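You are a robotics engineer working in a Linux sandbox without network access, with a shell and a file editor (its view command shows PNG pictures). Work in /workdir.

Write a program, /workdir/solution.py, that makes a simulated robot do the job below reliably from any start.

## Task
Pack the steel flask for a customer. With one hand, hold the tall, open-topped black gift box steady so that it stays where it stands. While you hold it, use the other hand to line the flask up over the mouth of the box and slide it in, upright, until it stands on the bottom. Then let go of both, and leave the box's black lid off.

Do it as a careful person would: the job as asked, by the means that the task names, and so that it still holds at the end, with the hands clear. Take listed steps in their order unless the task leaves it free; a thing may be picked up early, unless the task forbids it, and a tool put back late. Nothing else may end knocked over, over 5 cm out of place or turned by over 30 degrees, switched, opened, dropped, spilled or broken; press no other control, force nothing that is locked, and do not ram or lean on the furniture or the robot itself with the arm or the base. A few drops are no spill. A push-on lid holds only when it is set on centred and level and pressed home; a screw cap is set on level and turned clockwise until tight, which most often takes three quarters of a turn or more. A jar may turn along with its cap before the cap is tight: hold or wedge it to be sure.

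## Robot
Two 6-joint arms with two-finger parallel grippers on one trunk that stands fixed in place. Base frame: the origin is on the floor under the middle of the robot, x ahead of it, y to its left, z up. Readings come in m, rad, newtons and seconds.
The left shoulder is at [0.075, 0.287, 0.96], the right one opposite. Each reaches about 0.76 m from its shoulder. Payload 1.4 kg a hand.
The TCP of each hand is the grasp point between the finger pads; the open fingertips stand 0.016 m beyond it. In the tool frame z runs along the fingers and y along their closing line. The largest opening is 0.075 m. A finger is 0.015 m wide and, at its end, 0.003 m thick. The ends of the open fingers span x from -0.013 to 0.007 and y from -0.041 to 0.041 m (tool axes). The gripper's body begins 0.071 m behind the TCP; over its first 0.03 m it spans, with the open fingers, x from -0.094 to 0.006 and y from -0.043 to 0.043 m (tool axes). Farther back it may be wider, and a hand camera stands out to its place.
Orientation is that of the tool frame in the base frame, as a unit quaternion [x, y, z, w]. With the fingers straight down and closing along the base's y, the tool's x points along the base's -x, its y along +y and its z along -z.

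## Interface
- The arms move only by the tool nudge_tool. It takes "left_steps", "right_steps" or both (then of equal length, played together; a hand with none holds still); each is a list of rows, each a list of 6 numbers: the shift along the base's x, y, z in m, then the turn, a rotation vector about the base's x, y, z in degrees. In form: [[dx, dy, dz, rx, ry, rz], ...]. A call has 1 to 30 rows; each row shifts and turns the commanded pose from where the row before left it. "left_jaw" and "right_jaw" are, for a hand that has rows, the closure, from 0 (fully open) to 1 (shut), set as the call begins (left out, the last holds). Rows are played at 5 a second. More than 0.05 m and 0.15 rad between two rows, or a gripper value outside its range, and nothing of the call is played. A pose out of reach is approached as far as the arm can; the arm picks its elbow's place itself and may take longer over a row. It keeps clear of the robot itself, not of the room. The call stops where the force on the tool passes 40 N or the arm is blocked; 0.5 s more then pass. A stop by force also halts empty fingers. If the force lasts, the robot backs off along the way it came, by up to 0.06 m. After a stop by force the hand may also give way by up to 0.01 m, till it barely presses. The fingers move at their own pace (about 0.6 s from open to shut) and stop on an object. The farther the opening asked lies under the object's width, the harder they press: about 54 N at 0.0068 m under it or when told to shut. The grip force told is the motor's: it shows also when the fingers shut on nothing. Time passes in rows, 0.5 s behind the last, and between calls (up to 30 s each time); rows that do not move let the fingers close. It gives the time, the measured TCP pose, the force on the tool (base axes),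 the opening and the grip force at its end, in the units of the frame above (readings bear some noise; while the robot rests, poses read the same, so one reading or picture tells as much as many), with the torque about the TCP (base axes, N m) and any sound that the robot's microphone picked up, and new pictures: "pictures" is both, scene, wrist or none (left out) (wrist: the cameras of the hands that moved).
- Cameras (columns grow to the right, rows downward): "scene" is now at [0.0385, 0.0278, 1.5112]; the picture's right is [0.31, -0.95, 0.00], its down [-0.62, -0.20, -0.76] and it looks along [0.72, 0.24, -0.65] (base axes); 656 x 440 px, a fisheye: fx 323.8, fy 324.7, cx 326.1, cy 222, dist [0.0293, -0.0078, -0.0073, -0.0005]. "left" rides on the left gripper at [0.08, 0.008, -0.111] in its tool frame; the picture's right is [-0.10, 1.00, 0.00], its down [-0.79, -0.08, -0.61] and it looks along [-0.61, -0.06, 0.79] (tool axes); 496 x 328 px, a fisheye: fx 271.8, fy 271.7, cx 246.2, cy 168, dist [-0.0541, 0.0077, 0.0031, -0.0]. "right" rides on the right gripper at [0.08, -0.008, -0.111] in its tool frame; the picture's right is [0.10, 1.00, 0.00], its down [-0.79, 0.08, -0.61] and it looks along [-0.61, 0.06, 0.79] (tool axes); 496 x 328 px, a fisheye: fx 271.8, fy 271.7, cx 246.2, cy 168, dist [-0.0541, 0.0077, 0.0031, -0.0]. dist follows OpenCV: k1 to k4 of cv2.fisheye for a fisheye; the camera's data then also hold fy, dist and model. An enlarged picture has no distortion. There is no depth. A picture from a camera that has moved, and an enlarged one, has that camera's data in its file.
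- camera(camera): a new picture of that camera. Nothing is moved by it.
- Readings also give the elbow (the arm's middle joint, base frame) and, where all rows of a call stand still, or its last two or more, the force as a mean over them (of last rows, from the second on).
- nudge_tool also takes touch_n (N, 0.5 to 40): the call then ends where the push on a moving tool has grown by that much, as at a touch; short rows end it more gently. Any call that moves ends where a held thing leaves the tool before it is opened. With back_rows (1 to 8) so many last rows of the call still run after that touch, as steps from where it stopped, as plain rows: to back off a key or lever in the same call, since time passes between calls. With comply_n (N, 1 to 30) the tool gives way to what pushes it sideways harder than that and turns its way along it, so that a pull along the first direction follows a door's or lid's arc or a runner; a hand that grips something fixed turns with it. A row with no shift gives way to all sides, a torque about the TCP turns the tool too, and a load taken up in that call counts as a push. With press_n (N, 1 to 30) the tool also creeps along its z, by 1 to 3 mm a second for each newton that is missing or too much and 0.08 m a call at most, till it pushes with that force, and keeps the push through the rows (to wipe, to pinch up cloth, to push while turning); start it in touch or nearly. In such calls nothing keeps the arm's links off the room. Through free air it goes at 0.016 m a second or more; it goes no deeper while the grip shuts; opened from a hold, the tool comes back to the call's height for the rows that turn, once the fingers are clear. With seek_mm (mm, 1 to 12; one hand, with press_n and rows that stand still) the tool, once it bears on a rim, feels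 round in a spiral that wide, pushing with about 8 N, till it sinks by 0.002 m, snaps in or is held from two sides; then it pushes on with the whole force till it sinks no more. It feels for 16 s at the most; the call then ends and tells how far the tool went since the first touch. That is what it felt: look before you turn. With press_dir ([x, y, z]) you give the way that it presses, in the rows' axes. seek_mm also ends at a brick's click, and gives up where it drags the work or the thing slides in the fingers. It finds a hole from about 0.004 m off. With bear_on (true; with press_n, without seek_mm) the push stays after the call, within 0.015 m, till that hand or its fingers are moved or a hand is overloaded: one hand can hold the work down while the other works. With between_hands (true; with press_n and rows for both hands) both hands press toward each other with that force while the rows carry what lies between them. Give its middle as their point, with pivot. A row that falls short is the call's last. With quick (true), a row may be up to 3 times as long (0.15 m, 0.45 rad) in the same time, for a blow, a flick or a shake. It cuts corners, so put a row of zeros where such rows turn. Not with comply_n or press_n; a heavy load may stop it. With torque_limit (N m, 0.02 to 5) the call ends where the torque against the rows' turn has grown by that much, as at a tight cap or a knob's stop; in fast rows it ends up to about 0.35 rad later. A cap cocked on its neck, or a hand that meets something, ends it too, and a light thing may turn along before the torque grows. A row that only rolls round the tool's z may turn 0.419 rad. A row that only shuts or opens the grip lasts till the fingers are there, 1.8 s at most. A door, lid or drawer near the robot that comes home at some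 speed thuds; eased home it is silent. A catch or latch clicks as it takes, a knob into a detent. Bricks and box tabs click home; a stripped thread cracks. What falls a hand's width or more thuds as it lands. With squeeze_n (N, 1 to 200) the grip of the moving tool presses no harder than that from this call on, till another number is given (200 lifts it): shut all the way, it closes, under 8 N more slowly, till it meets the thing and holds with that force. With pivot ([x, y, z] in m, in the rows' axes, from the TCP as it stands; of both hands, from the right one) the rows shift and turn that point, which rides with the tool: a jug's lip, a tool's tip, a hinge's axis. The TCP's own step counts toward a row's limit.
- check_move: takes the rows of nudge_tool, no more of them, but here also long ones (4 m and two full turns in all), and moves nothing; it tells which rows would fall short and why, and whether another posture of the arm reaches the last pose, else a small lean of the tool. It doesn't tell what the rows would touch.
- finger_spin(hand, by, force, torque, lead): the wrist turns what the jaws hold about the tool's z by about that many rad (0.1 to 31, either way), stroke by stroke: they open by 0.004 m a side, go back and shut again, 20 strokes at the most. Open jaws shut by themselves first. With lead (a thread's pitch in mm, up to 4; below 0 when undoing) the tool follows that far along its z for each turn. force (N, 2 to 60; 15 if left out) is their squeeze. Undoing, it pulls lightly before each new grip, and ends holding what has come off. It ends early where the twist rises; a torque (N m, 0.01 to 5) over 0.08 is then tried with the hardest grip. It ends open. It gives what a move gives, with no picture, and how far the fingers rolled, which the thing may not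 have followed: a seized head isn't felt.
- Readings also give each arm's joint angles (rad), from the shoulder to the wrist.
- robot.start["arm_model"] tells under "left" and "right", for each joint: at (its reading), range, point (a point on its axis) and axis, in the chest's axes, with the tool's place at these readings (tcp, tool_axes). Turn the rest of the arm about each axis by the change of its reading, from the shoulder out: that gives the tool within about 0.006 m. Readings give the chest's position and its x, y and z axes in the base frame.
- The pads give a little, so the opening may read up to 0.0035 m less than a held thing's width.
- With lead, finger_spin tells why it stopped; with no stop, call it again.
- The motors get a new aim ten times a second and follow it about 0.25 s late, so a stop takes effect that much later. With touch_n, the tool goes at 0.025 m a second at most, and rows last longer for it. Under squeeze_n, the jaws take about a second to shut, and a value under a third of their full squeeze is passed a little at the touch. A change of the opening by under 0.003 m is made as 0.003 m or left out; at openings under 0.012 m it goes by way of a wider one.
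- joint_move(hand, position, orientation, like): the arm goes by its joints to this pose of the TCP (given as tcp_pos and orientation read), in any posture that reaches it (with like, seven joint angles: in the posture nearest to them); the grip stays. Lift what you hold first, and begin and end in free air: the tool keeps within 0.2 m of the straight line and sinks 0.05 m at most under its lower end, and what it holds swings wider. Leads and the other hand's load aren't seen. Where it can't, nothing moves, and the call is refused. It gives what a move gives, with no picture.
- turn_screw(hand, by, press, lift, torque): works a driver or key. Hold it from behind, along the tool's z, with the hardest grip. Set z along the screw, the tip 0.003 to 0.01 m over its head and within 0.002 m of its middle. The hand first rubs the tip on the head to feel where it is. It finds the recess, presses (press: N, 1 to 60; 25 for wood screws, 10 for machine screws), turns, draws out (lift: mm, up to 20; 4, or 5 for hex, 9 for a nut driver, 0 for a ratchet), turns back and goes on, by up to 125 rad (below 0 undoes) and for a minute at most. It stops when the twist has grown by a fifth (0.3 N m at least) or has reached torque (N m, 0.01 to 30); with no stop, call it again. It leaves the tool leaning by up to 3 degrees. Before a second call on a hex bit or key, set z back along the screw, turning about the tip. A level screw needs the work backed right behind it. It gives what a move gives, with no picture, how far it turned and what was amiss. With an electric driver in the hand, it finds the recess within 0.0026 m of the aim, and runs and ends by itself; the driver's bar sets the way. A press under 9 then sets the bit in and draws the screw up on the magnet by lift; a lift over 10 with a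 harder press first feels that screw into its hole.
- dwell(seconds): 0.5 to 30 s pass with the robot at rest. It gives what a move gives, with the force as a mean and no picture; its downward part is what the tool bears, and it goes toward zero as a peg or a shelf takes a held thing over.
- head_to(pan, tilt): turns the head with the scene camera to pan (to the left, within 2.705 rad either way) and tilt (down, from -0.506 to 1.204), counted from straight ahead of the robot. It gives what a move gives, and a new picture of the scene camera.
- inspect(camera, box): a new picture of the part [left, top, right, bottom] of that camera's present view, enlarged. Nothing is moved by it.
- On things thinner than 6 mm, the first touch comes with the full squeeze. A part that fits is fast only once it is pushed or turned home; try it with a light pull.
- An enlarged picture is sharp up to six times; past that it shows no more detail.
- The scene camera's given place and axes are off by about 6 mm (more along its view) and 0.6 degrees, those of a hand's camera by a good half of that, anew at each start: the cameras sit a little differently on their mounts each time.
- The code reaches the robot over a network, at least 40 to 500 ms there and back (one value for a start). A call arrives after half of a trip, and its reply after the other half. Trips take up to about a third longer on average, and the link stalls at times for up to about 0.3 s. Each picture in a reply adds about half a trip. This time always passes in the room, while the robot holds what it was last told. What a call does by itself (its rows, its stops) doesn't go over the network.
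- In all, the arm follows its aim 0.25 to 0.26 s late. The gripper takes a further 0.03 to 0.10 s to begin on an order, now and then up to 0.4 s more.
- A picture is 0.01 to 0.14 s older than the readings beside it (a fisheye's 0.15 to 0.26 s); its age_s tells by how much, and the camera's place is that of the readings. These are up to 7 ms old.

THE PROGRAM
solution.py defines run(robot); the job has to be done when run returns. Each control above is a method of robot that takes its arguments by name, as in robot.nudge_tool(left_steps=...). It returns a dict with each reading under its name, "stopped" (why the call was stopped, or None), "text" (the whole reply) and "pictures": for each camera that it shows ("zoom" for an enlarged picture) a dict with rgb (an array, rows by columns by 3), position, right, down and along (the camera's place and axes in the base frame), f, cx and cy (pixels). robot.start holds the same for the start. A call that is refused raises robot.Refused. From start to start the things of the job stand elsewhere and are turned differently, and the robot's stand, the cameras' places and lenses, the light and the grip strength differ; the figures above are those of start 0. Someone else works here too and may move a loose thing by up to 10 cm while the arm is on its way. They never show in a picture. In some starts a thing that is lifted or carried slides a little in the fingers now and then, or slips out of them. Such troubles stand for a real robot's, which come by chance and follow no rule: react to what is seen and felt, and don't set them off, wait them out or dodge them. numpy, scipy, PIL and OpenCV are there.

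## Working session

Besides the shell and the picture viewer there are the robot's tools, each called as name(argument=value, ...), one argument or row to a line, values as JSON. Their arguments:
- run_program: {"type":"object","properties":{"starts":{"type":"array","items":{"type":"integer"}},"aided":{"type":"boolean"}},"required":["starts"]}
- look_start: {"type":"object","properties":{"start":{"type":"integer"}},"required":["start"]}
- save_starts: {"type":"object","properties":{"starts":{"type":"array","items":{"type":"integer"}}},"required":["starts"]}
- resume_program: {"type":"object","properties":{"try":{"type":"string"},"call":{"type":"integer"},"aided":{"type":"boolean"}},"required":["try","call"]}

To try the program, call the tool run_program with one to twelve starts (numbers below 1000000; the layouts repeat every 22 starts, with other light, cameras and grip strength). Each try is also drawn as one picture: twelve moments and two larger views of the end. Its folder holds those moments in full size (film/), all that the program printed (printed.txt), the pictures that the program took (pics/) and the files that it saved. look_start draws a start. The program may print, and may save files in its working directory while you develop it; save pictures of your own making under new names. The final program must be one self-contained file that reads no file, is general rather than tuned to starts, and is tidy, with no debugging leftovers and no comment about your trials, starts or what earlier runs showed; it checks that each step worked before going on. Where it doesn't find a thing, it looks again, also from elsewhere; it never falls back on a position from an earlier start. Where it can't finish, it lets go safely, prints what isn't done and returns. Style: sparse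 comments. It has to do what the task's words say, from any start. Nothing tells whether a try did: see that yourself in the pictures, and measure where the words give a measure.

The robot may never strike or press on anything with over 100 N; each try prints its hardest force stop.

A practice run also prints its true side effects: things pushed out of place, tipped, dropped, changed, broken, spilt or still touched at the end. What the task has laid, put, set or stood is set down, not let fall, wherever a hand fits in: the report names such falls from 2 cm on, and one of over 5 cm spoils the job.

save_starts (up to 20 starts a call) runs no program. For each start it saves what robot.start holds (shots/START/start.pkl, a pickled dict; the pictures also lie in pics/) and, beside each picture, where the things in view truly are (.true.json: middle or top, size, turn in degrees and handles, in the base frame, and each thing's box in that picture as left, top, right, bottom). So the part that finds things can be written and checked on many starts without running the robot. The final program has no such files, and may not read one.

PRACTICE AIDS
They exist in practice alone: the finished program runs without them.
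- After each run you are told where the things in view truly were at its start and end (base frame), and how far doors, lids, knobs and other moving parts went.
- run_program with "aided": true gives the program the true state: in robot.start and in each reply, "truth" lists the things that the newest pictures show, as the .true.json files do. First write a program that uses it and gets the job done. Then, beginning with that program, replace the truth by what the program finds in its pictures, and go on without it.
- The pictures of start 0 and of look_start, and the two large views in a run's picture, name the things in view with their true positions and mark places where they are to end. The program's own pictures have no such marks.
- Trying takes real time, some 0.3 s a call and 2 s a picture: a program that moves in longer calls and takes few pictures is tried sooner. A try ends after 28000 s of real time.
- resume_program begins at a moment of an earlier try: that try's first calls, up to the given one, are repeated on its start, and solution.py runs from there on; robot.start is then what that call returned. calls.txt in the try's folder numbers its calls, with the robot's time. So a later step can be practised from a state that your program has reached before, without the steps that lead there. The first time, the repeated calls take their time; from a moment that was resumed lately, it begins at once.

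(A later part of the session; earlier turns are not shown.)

run_program(
  starts=[3300,3301,3302,3303,3304,3305,3306,3307,3308,3309,3310],
)

```text
start 3300: the program ran to its end; ended at 152 s after 88 calls; force stops 0; side effects: none; picture: runs/025_start3300/film.png
truly, at the start (base frame, m): tall gift box middle [0.619, -0.17, 0.885], turned -99.0 degrees; steel flask middle [0.429, 0.184, 0.89], turned -168.0 degrees; tall gift box inside top [0.619, -0.17, 0.798], turned -99.0 degrees; black box lid middle [0.546, -0.275, 0.818], turned -97.0 degrees
truly, at the end (base frame, m): tall gift box middle [0.619, -0.17, 0.885], turned -100.0 degrees; steel flask middle [0.617, -0.162, 0.892], turned -153.0 degrees; tall gift box inside top [0.619, -0.17, 0.798], turned -100.0 degrees; black box lid middle [0.546, -0.275, 0.818], turned -97.0 degrees; glass pen middle [0.592, 0.48, 0.826], turned -97.0 degrees; parcel scale tare button middle [0.604, -0.454, 0.816], slid to -0.0 (shut 0.0, open 0.002); pen box middle [0.592, 0.48, 0.814], turned -97.0 degrees; pen box lid middle [0.592, 0.48, 0.807], turned -97.0 degrees; glass pen middle [0.601, 0.525, 0.826], turned -97.0 degrees; pen box middle [0.599, 0.525, 0.814], turned -97.0 degrees; pen box lid middle [0.599, 0.525, 0.807], turned -97.0 degrees; glass pen middle [0.605, 0.57, 0.826], turned -97.0 degrees; pen box middle [0.607, 0.569, 0.814], turned -97.0 degrees; pen box lid middle [0.607, 0.569, 0.807], turned -97.0 degrees; nib guard middle [0.674, 0.516, 0.828], turned -97.0 degrees; glass pen middle [0.605, 0.617, 0.826], turned -97.0 degrees
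truly, parts that move: parcel scale tare button slides from 0 (shut) to 2 (open) mm: -0 at the start, -0 to -0 on the way, -0 at the end; print key slides from 0 (shut) to 3 (open) mm: -0 at the start, -0 to -0 on the way, -0 at the end; printer power switch slides from 0 (shut) to 10 (open) mm: 0 at the start, 0 to 0 on the way, 0 at the end; ink pad lid turns from 0 (shut) to 120 (open) degrees: -0 at the start, -0 to -0 on the way, -0 at the end; printer lid turns from 0 (shut) to 105 (open) degrees: -0 at the start, -0 to -0 on the way, -0 at the end; hand soap tester pump slides from 0 (shut) to 11 (open) mm: -0 at the start, -0 to -0 on the way, -0 at the end; bath start key slides from 0 (shut) to 3 (open) mm: -0 at the start, -0 to -0 on the way, -0 at the end; bath timer dial turns from 0 (shut) to 180 (open) degrees: 0 at the start, 0 to 0 on the way, 0 at the end
The flask stands in the box.

start 3301: the program ran to its end; ended at 144 s after 95 calls; force stops 0; side effects: none; picture: runs/025_start3301/film.png
truly, at the start (base frame, m): tall gift box middle [0.566, 0.037, 0.882], turned 52.0 degrees; steel flask middle [0.523, 0.228, 0.887], turned -114.0 degrees; black box lid middle [0.592, -0.159, 0.815], turned -84.0 degrees; souvenir stamp middle [0.667, 0.185, 0.833], turned -74.0 degrees; writing board middle [0.664, 0.306, 0.795], turned -88.0 degrees; ink pad lid middle [0.68, 0.076, 0.809], turned to -0.0 degrees (shut 0.0, open 120.0); pen box middle [0.471, 0.588, 0.811], turned -84.0 degrees; glass pen middle [0.471, 0.588, 0.823], turned -84.0 degrees; ink pad middle [0.683, 0.076, 0.8], turned -84.0 degrees; pen box lid middle [0.471, 0.588, 0.804], turned -84.0 degrees; writing board middle [0.654, 0.45, 0.795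], turned -81.0 degrees
truly, at the end (base frame, m): tall gift box middle [0.564, 0.036, 0.882], turned 52.0 degrees; steel flask middle [0.571, 0.042, 0.889], turned -134.0 degrees; glass pen middle [0.471, 0.588, 0.823], turned -84.0 degrees; pen box middle [0.471, 0.588, 0.811], turned -84.0 degrees; ink bottle cap middle [0.655, 0.631, 0.94], turned -74.0 degrees; pen box lid middle [0.471, 0.588, 0.804], turned -84.0 degrees; glass pen middle [0.47, 0.633, 0.823], turned -84.0 degrees; pen box middle [0.468, 0.633, 0.811], turned -84.0 degrees; ink bottle middle [0.655, 0.631, 0.91], turned -74.0 degrees; price card middle [0.64, 0.724, 0.996], turned -87.0 degrees; pen box lid middle [0.468, 0.633, 0.804], turned -84.0 degrees; ink bottle cap middle [0.639, 0.691, 0.94], turned -56.0 degrees; nib guard middle [0.543, 0.641, 0.826], turned -84.0 degrees; card holder middle [0.642, 0.724, 0.986], turned -87.0 degrees; glass pen middle [0.464, 0.678, 0.823], turned -84.0 degrees; pen box middle [0.466, 0.678, 0.811], turned -84.0 degrees
truly, parts that move: ink pad lid turns from 0 (shut) to 120 (open) degrees: -0 at the start, -0 to -0 on the way, -0 at the end; parcel scale tare button slides from 0 (shut) to 2 (open) mm: -0 at the start, -0 to -0 on the way, -0 at the end; printer power switch slides from 0 (shut) to 10 (open) mm: 0 at the start, 0 to 0 on the way, 0 at the end; bath start key slides from 0 (shut) to 3 (open) mm: -0 at the start, -0 to -0 on the way, -0 at the end; print key slides from 0 (shut) to 3 (open) mm: -0 at the start, -0 to -0 on the way, -0 at the end; bath timer dial turns from 0 (shut) to 180 (open) degrees: 0 at the start, 0 to 0 on the way, 0 at the end; bath lid turns from 0 (shut) to 105 (open) degrees: -0 at the start, -0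 to -0 on the way, -0 at the end
The flask stands in the box.

start 3302: the program ran to its end; ended at 132 s after 82 calls; force stops 0; side effects: none; picture: runs/025_start3302/film.png
truly, at the start (base frame, m): tall gift box middle [0.408, -0.16, 0.888], turned 70.0 degrees; steel flask middle [0.382, 0.002, 0.893], turned -180.0 degrees; tall gift box inside top [0.408, -0.16, 0.802], turned 70.0 degrees; black box lid middle [0.503, -0.231, 0.822], turned -90.0 degrees; souvenir stamp middle [0.613, 0.104, 0.839], turned -80.0 degrees; ink pad lid middle [0.615, -0.006, 0.816], turned to -0.0 degrees (shut 0.0, open 120.0); ink pad middle [0.618, -0.006, 0.806], turned -90.0 degrees; writing board middle [0.623, 0.224, 0.801], turned -94.0 degrees
truly, at the end (base frame, m): tall gift box middle [0.408, -0.16, 0.888], turned 70.0 degrees; steel flask middle [0.413, -0.155, 0.895], turned 169.0 degrees; ink bottle cap middle [0.648, 0.549, 0.947], turned -80.0 degrees; glass pen middle [0.461, 0.525, 0.829], turned -90.0 degrees; pen box middle [0.461, 0.525, 0.818], turned -90.0 degrees; price card middle [0.643, 0.643, 1.002], turned -93.0 degrees; glass pen middle [0.465, 0.57, 0.829], turned -90.0 degrees; ink bottle cap middle [0.639, 0.61, 0.947], turned -62.0 degrees; pen box lid middle [0.461, 0.525, 0.811], turned -90.0 degrees; card holder middle [0.645, 0.643, 0.992], turned -93.0 degrees; pen box middle [0.463, 0.57, 0.818], turned -90.0 degrees; ink bottle middle [0.648, 0.549, 0.917], turned -80.0 degrees; pen box lid middle [0.463, 0.57, 0.811], turned -90.0 degrees; glass pen middle [0.464, 0.615, 0.829], turned -90.0 degrees; price card middle [0.582, 0.636, 0.885], turned -90.0 degrees; black box lid middle [0.503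, -0.231, 0.822], turned -90.0 degrees
truly, parts that move: ink pad lid turns from 0 (shut) to 120 (open) degrees: -0 at the start, -0 to -0 on the way, -0 at the end; parcel scale tare button slides from 0 (shut) to 2 (open) mm: -0 at the start, -0 to -0 on the way, -0 at the end; print key slides from 0 (shut) to 3 (open) mm: -0 at the start, -0 to -0 on the way, -0 at the end; printer power switch slides from 0 (shut) to 10 (open) mm: 0 at the start, 0 to 0 on the way, 0 at the end; bath timer dial turns from 0 (shut) to 180 (open) degrees: 0 at the start, 0 to 0 on the way, 0 at the end
The flask stands in the box.

start 3303: the program ran to its end; ended at 132 s after 78 calls; force stops 0; side effects: none; picture: runs/025_start3303/film.png
truly, at the start (base frame, m): tall gift box middle [0.5, -0.054, 0.882], turned -18.0 degrees; steel flask middle [0.452, 0.195, 0.887], turned 144.0 degrees; tall gift box inside top [0.5, -0.054, 0.796], turned -18.0 degrees; souvenir stamp middle [0.684, 0.172, 0.833], turned -77.0 degrees; ink pad lid middle [0.693, 0.062, 0.809], turned to -0.0 degrees (shut 0.0, open 120.0); ink pad middle [0.696, 0.063, 0.8], turned -87.0 degrees
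truly, at the end (base frame, m): tall gift box middle [0.502, -0.053, 0.882], turned -14.0 degrees; steel flask middle [0.51, -0.053, 0.889], turned 81.0 degrees; glass pen middle [0.508, 0.584, 0.823], turned -87.0 degrees; pen box middle [0.508, 0.584, 0.811], turned -87.0 degrees; pen box lid middle [0.508, 0.584, 0.804], turned -87.0 degrees; glass pen middle [0.509, 0.629, 0.823], turned -87.0 degrees; ink bottle cap middle [0.693, 0.618, 0.94], turned -77.0 degrees; pen box middle [0.507, 0.629, 0.811], turned -87.0 degrees; pen box lid middle [0.507, 0.629, 0.804], turned -87.0 degrees; nib guard middle [0.582, 0.633, 0.826], turned -87.0 degrees; glass pen middle [0.505, 0.674, 0.823], turned -87.0 degrees; price card middle [0.683, 0.712, 0.996], turned -90.0 degrees; ink bottle cap middle [0.681, 0.679, 0.94], turned -59.0 degrees; ink bottle middle [0.693, 0.618, 0.91], turned -77.0 degrees; pen box middle [0.507, 0.674, 0.811], turned -87.0 degrees; pen box lid middle [0.507, 0.674, 0.804], turned -87.0 degrees
truly, parts that move: ink pad lid turns from 0 (shut) to 120 (open) degrees: -0 at the start, -0 to -0 on the way, -0 at the end; parcel scale tare button slides from 0 (shut) to 2 (open) mm: -0 at the start, -0 to -0 on the way, -0 at the end; printer power switch slides from 0 (shut) to 10 (open) mm: 0 at the start, 0 to 0 on the way, 0 at the end; bath start key slides from 0 (shut) to 3 (open) mm: -0 at the start, -0 to -0 on the way, -0 at the end; bath timer dial turns from 0 (shut) to 180 (open) degrees: 0 at the start, 0 to 0 on the way, 0 at the end; print key slides from 0 (shut) to 3 (open) mm: -0 at the start, -0 to -0 on the way, -0 at the end
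The flask stands in the box.

start 3304: the program ran to its end; ended at 166 s after 85 calls; force stops 0; side effects: none; picture: runs/025_start3304/film.png
truly, at the start (base frame, m): tall gift box middle [0.586, 0.007, 0.889], turned -139.0 degrees; steel flask middle [0.388, 0.106, 0.894], turned 136.0 degrees; black box lid middle [0.596, -0.174, 0.822], turned -85.0 degrees; souvenir stamp middle [0.676, 0.17, 0.84], turned -75.0 degrees; ink pad lid middle [0.688, 0.06, 0.816], turned to -0.0 degrees (shut 0.0, open 120.0)
truly, at the end (base frame, m): tall gift box middle [0.587, 0.007, 0.889], turned -139.0 degrees; steel flask middle [0.593, 0.014, 0.896], turned 121.0 degrees; glass pen middle [0.488, 0.576, 0.83], turned -85.0 degrees; pen box middle [0.488, 0.576, 0.818], turned -85.0 degrees; pen box lid middle [0.488, 0.576, 0.811], turned -85.0 degrees; ink bottle cap middle [0.672, 0.616, 0.947], turned -75.0 degrees; glass pen middle [0.488, 0.621, 0.83], turned -85.0 degrees; pen box middle [0.486, 0.621, 0.818], turned -85.0 degrees; pen box lid middle [0.486, 0.621, 0.811], turned -85.0 degrees; price card middle [0.659, 0.709, 1.002], turned -88.0 degrees; ink bottle cap middle [0.658, 0.676, 0.947], turned -57.0 degrees; nib guard middle [0.56, 0.627, 0.832], turned -85.0 degrees; ink bottle middle [0.672, 0.616, 0.917], turned -75.0 degrees; glass pen middle [0.483, 0.666, 0.83], turned -85.0 degrees; card holder middle [0.661, 0.709, 0.993], turned -88.0 degrees; pen box middle [0.485, 0.666, 0.818], turned -85.0 degrees
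truly, parts that move: ink pad lid turns from 0 (shut) to 120 (open) degrees: -0 at the start, -0 to -0 on the way, -0 at the end; parcel scale tare button slides from 0 (shut) to 2 (open) mm: -0 at the start, -0 to -0 on the way, -0 at the end; printer power switch slides from 0 (shut) to 10 (open) mm: 0 at the start, 0 to 0 on the way, 0 at the end; bath start key slides from 0 (shut) to 3 (open) mm: -0 at the start, -0 to -0 on the way, -0 at the end; print key slides from 0 (shut) to 3 (open) mm: -0 at the start, -0 to -0 on the way, -0 at the end; bath timer dial turns from 0 (shut) to 180 (open) degrees: 0 at the start, 0 to 0 on the way, 0 at the end
The flask stands in the box.

start 3305: the program ran to its end; ended at 124 s after 78 calls; force stops 0; side effects: none; picture: runs/025_start3305/film.png
truly, at the start (base frame, m): tall gift box middle [0.506, -0.036, 0.883], turned -110.0 degrees; steel flask middle [0.514, 0.16, 0.888], turned -174.0 degrees; souvenir stamp middle [0.628, 0.092, 0.834], turned -77.0 degrees; black box lid middle [0.537, -0.249, 0.816], turned -87.0 degrees; writing board middle [0.631, 0.212, 0.796], turned -91.0 degrees; ink pad lid middle [0.636, -0.018, 0.81], turned to -0.0 degrees (shut 0.0, open 120.0); ink pad middle [0.639, -0.017, 0.801], turned -87.0 degrees; writing board middle [0.628, 0.358, 0.796], turned -84.0 degrees; pen box middle [0.452, 0.504, 0.812], turned -87.0 degrees; glass pen middle [0.452, 0.504, 0.824], turned -87.0 degrees
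truly, at the end (base frame, m): tall gift box middle [0.506, -0.036, 0.883], turned -110.0 degrees; steel flask middle [0.511, -0.032, 0.89], turned 168.0 degrees; ink bottle cap middle [0.638, 0.538, 0.941], turned -77.0 degrees; price card middle [0.628, 0.632, 0.996], turned -90.0 degrees; glass pen middle [0.452, 0.504, 0.824], turned -87.0 degrees; card holder middle [0.629, 0.632, 0.987], turned -90.0 degrees; ink bottle cap middle [0.625, 0.599, 0.941], turned -59.0 degrees; pen box middle [0.452, 0.504, 0.812], turned -87.0 degrees; glass pen middle [0.453, 0.549, 0.824], turned -87.0 degrees; ink bottle middle [0.638, 0.538, 0.911], turned -77.0 degrees; pen box lid middle [0.452, 0.504, 0.805], turned -87.0 degrees; pen box middle [0.451, 0.549, 0.812], turned -87.0 degrees; price card middle [0.567, 0.621, 0.879], turned -87.0 degrees; glass pen middle [0.45, 0.594, 0.824], turned -87.0 degrees; pen box lid middle [0.451, 0.549, 0.805], turned -87.0 degrees; acrylic riser middle [0.658, 0.61, 0.923], turned -87.0 degrees
truly, parts that move: ink pad lid turns from 0 (shut) to 120 (open) degrees: -0 at the start, -0 to -0 on the way, -0 at the end; parcel scale tare button slides from 0 (shut) to 2 (open) mm: -0 at the start, -0 to -0 on the way, -0 at the end; printer power switch slides from 0 (shut) to 10 (open) mm: 0 at the start, 0 to 0 on the way, 0 at the end; bath start key slides from 0 (shut) to 3 (open) mm: -0 at the start, -0 to -0 on the way, -0 at the end; bath timer dial turns from 0 (shut) to 180 (open) degrees: 0 at the start, 0 to 0 on the way, 0 at the end; print key slides from 0 (shut) to 3 (open) mm: -0 at the start, -0 to -0 on the way, -0 at the end; bath lid turns from 0 (shut) to 105 (open) degrees: -0 at the start, -0 to -0 on the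 way, -0 at the end
The flask stands in the box.

start 3306: the program ran to its end; ended at 142 s after 92 calls; force stops 0; side effects: none; picture: runs/025_start3306/film.png
truly, at the start (base frame, m): tall gift box middle [0.503, -0.049, 0.881], turned 80.0 degrees; steel flask middle [0.475, 0.052, 0.886], turned -72.0 degrees; tall gift box inside top [0.503, -0.049, 0.795], turned 80.0 degrees; black box lid middle [0.639, -0.235, 0.815], turned -95.0 degrees
truly, at the end (base frame, m): tall gift box middle [0.506, -0.049, 0.881], turned 80.0 degrees; steel flask middle [0.51, -0.045, 0.888], turned -62.0 degrees; black box lid middle [0.639, -0.235, 0.815], turned -95.0 degrees; parcel scale tare button middle [0.701, -0.412, 0.812], slid to -0.0 (shut 0.0, open 0.002)
truly, parts that move: parcel scale tare button slides from 0 (shut) to 2 (open) mm: -0 at the start, -0 to -0 on the way, -0 at the end; ink pad lid turns from 0 (shut) to 120 (open) degrees: -0 at the start, -0 to -0 on the way, -0 at the end
The flask stands in the box.

start 3307: the program ran to its end; ended at 130 s after 89 calls; force stops 0; side effects: none; picture: runs/025_start3307/film.png
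truly, at the start (base frame, m): tall gift box middle [0.501, -0.045, 0.896], turned -178.0 degrees; steel flask middle [0.574, 0.059, 0.901], turned 142.0 degrees; black box lid middle [0.493, -0.286, 0.829], turned -97.0 degrees; ink pad lid middle [0.632, -0.077, 0.823], turned to -0.0 degrees (shut 0.0, open 120.0); ink pad middle [0.635, -0.077, 0.814], turned -97.0 degrees; souvenir stamp middle [0.643, 0.033, 0.847], turned -87.0 degrees; writing board middle [0.668, 0.151, 0.809], turned -101.0 degrees; pen box middle [0.543, 0.469, 0.825], turned -97.0 degrees; glass pen middle [0.543, 0.469, 0.837], turned -97.0 degrees; pen box lid middle [0.543, 0.469, 0.818], turned -97.0 degrees
truly, at the end (base frame, m): tall gift box middle [0.502, -0.047, 0.896], turned -178.0 degrees; steel flask middle [0.508, -0.05, 0.903], turned 89.0 degrees; glass pen middle [0.543, 0.469, 0.837], turned -97.0 degrees; pen box middle [0.543, 0.469, 0.825], turned -97.0 degrees; glass pen middle [0.552, 0.514, 0.837], turned -97.0 degrees; pen box lid middle [0.543, 0.469, 0.818], turned -97.0 degrees; pen box middle [0.55, 0.514, 0.825], turned -97.0 degrees; pen box lid middle [0.55, 0.514, 0.818], turned -97.0 degrees; glass pen middle [0.557, 0.559, 0.837], turned -97.0 degrees; black box lid middle [0.493, -0.286, 0.829], turned -97.0 degrees; pen box middle [0.559, 0.558, 0.825], turned -97.0 degrees; ink bottle cap middle [0.732, 0.47, 0.954], turned -87.0 degrees; nib guard middle [0.625, 0.505, 0.84], turned -97.0 degrees; pen box lid middle [0.559, 0.558, 0.818], turned -97.0 degrees; price card middle [0.739, 0.564, 1.01], turned -100.0 degrees; glass pen middle [0.557, 0.606, 0.837], turned -97.0 degrees
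truly, parts that move: ink pad lid turns from 0 (shut) to 120 (open) degrees: -0 at the start, -0 to -0 on the way, -0 at the end; parcel scale tare button slides from 0 (shut) to 2 (open) mm: -0 at the start, -0 to -0 on the way, -0 at the end; bath start key slides from 0 (shut) to 3 (open) mm: -0 at the start, -0 to -0 on the way, -0 at the end; bath timer dial turns from 0 (shut) to 180 (open) degrees: 0 at the start, 0 to 0 on the way, 0 at the end; printer power switch slides from 0 (shut) to 10 (open) mm: 0 at the start, 0 to 0 on the way, 0 at the end; bath lid turns from 0 (shut) to 105 (open) degrees: -0 at the start, -0 to -0 on the way, -0 at the end; print key slides from 0 (shut) to 3 (open) mm: -0 at the start, -0 to -0 on the way, -0 at the end
The flask stands in the box.

start 3308: the program ran to its end; ended at 128 s after 82 calls; force stops 0; side effects: none; picture: runs/025_start3308/film.png
truly, at the start (base frame, m): tall gift box middle [0.446, 0.009, 0.881], turned 165.0 degrees; steel flask middle [0.454, 0.196, 0.886], turned -68.0 degrees; tall gift box inside top [0.446, 0.009, 0.795], turned 165.0 degrees; souvenir stamp middle [0.62, 0.127, 0.832], turned -73.0 degrees; black box lid middle [0.55, -0.219, 0.814], turned -83.0 degrees; writing board middle [0.616, 0.247, 0.794], turned -87.0 degrees; ink pad lid middle [0.635, 0.018, 0.808], turned to -0.0 degrees (shut 0.0, open 120.0); ink pad middle [0.638, 0.019, 0.799], turned -83.0 degrees; pen box middle [0.419, 0.527, 0.81], turned -83.0 degrees; glass pen middle [0.419, 0.527, 0.822], turned -83.0 degrees; pen box lid middle [0.419, 0.527, 0.803], turned -83.0 degrees; writing board middle [0.603, 0.392, 0.794], turned -80.0 degrees
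truly, at the end (base frame, m): tall gift box middle [0.445, 0.01, 0.881], turned 166.0 degrees; steel flask middle [0.455, 0.008, 0.888], turned -129.0 degrees; ink bottle cap middle [0.602, 0.573, 0.939], turned -73.0 degrees; price card middle [0.586, 0.666, 0.995], turned -86.0 degrees; glass pen middle [0.419, 0.527, 0.822], turned -83.0 degrees; card holder middle [0.588, 0.666, 0.985], turned -86.0 degrees; ink bottle cap middle [0.586, 0.633, 0.939], turned -55.0 degrees; ink bottle middle [0.602, 0.573, 0.909], turned -73.0 degrees; pen box middle [0.419, 0.527, 0.81], turned -83.0 degrees; glass pen middle [0.417, 0.572, 0.822], turned -83.0 degrees; pen box lid middle [0.419, 0.527, 0.803], turned -83.0 degrees; acrylic riser middle [0.618, 0.646, 0.921], turned -83.0 degrees; pen box middle [0.415, 0.572, 0.81], turned -83.0 degrees; ink bottle middle [0.586, 0.633, 0.909], turned -55.0 degrees; price card middle [0.526, 0.651, 0.877], turned -83.0 degrees; glass pen middle [0.411, 0.617, 0.822], turned -83.0 degrees
truly, parts that move: ink pad lid turns from 0 (shut) to 120 (open) degrees: -0 at the start, -0 to -0 on the way, -0 at the end; bath start key slides from 0 (shut) to 3 (open) mm: -0 at the start, -0 to -0 on the way, -0 at the end; bath timer dial turns from 0 (shut) to 180 (open) degrees: 0 at the start, 0 to 0 on the way, 0 at the end; printer power switch slides from 0 (shut) to 10 (open) mm: 0 at the start, 0 to 0 on the way, 0 at the end; print key slides from 0 (shut) to 3 (open) mm: -0 at the start, -0 to -0 on the way, -0 at the end; parcel scale tare button slides from 0 (shut) to 2 (open) mm: -0 at the start, -0 to -0 on the way, -0 at the end
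The flask stands in the box.

start 3309: the program ran to its end; ended at 186 s after 123 calls; force stops 0; side effects: none; picture: runs/025_start3309/film.png
truly, at the start (base frame, m): tall gift box middle [0.422, -0.143, 0.879], turned -120.0 degrees; steel flask middle [0.452, 0.191, 0.884], turned -25.0 degrees; tall gift box inside top [0.422, -0.143, 0.793], turned -120.0 degrees; parcel scale tare button middle [0.575, -0.425, 0.81], slid to -0.0 (shut 0.0, open 0.002); black box lid middle [0.507, -0.25, 0.813], turned -94.0 degrees; souvenir stamp middle [0.639, 0.077, 0.83], turned -84.0 degrees; ink pad lid middle [0.634, -0.033, 0.806], turned to -0.0 degrees (shut 0.0, open 120.0); ink pad middle [0.637, -0.033, 0.797], turned -94.0 degrees
truly, at the end (base frame, m): tall gift box middle [0.422, -0.143, 0.879], turned -120.0 degrees; steel flask middle [0.427, -0.141, 0.886], turned -60.0 degrees; glass pen middle [0.515, 0.507, 0.82], turned -94.0 degrees; pen box middle [0.515, 0.507, 0.808], turned -94.0 degrees; glass pen middle [0.522, 0.552, 0.82], turned -94.0 degrees; ink bottle cap middle [0.704, 0.518, 0.937], turned -84.0 degrees; black box lid middle [0.507, -0.25, 0.813], turned -94.0 degrees; pen box lid middle [0.515, 0.507, 0.802], turned -94.0 degrees; pen box middle [0.52, 0.552, 0.808], turned -94.0 degrees; price card middle [0.705, 0.612, 0.993], turned -97.0 degrees; card holder middle [0.707, 0.612, 0.983], turned -97.0 degrees; pen box lid middle [0.52, 0.552, 0.802], turned -94.0 degrees; ink bottle cap middle [0.699, 0.58, 0.937], turned -66.0 degrees; glass pen middle [0.524, 0.597, 0.82], turned -94.0 degrees; nib guard middle [0.595, 0.547, 0.823], turned -94.0 degrees; pen box middle [0.526, 0.597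, 0.808], turned -94.0 degrees
truly, parts that move: parcel scale tare button slides from 0 (shut) to 2 (open) mm: -0 at the start, -0 to -0 on the way, -0 at the end; ink pad lid turns from 0 (shut) to 120 (open) degrees: -0 at the start, -0 to -0 on the way, -0 at the end; printer power switch slides from 0 (shut) to 10 (open) mm: 0 at the start, 0 to 0 on the way, 0 at the end; print key slides from 0 (shut) to 3 (open) mm: -0 at the start, -0 to -0 on the way, -0 at the end; bath timer dial turns from 0 (shut) to 180 (open) degrees: 0 at the start, 0 to 0 on the way, 0 at the end
Trouble: stopped in row 7 (left hand): the held thing left the tool; the commanded pose is now the measured one
The flask stands in the box.

start 3310: the program ran to its end; ended at 151 s after 88 calls; force stops 0; side effects: none; picture: runs/025_start3310/film.png
truly, at the start (base frame, m): tall gift box middle [0.405, -0.056, 0.891], turned -40.0 degrees; steel flask middle [0.421, 0.213, 0.896], turned 69.0 degrees; tall gift box inside top [0.405, -0.056, 0.805], turned -40.0 degrees; black box lid middle [0.555, -0.271, 0.824], turned -88.0 degrees; souvenir stamp middle [0.652, 0.068, 0.842], turned -78.0 degrees; writing board middle [0.658, 0.188, 0.804], turned -92.0 degrees; pen box middle [0.484, 0.482, 0.82], turned -88.0 degrees; glass pen middle [0.484, 0.482, 0.832], turned -88.0 degrees; pen box lid middle [0.484, 0.482, 0.813], turned -88.0 degrees; ink pad lid middle [0.659, -0.042, 0.818], turned to -0.0 degrees (shut 0.0, open 120.0); ink pad middle [0.662, -0.042, 0.809], turned -88.0 degrees; writing board middle [0.657, 0.333, 0.804], turned -85.0 degrees
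truly, at the end (base frame, m): tall gift box middle [0.408, -0.057, 0.891], turned -37.0 degrees; steel flask middle [0.416, -0.06, 0.898], turned -2.0 degrees; glass pen middle [0.484, 0.482, 0.832], turned -88.0 degrees; pen box middle [0.484, 0.482, 0.82], turned -88.0 degrees; ink bottle cap middle [0.67, 0.514, 0.949], turned -78.0 degrees; glass pen middle [0.486, 0.528, 0.832], turned -88.0 degrees; price card middle [0.662, 0.607, 1.004], turned -91.0 degrees; pen box lid middle [0.484, 0.482, 0.813], turned -88.0 degrees; pen box middle [0.484, 0.528, 0.82], turned -88.0 degrees; card holder middle [0.664, 0.607, 0.995], turned -91.0 degrees; ink bottle cap middle [0.659, 0.574, 0.949], turned -60.0 degrees; glass pen middle [0.483, 0.573, 0.832], turned -88.0 degrees; pen box lid middle [0.484, 0.528, 0.813], turned -88.0 degrees; nib guard middle [0.559, 0.531, 0.834], turned -88.0 degrees; price card middle [0.601, 0.597, 0.887], turned -88.0 degrees; pen box middle [0.485, 0.573, 0.82], turned -88.0 degrees
truly, parts that move: ink pad lid turns from 0 (shut) to 120 (open) degrees: -0 at the start, -0 to -0 on the way, -0 at the end; bath start key slides from 0 (shut) to 3 (open) mm: -0 at the start, -0 to -0 on the way, -0 at the end
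The flask stands in the box.
```

```bash
cd /workdir; cp solution.py bak/final_fb2c.py
```

```text
(no output)
```

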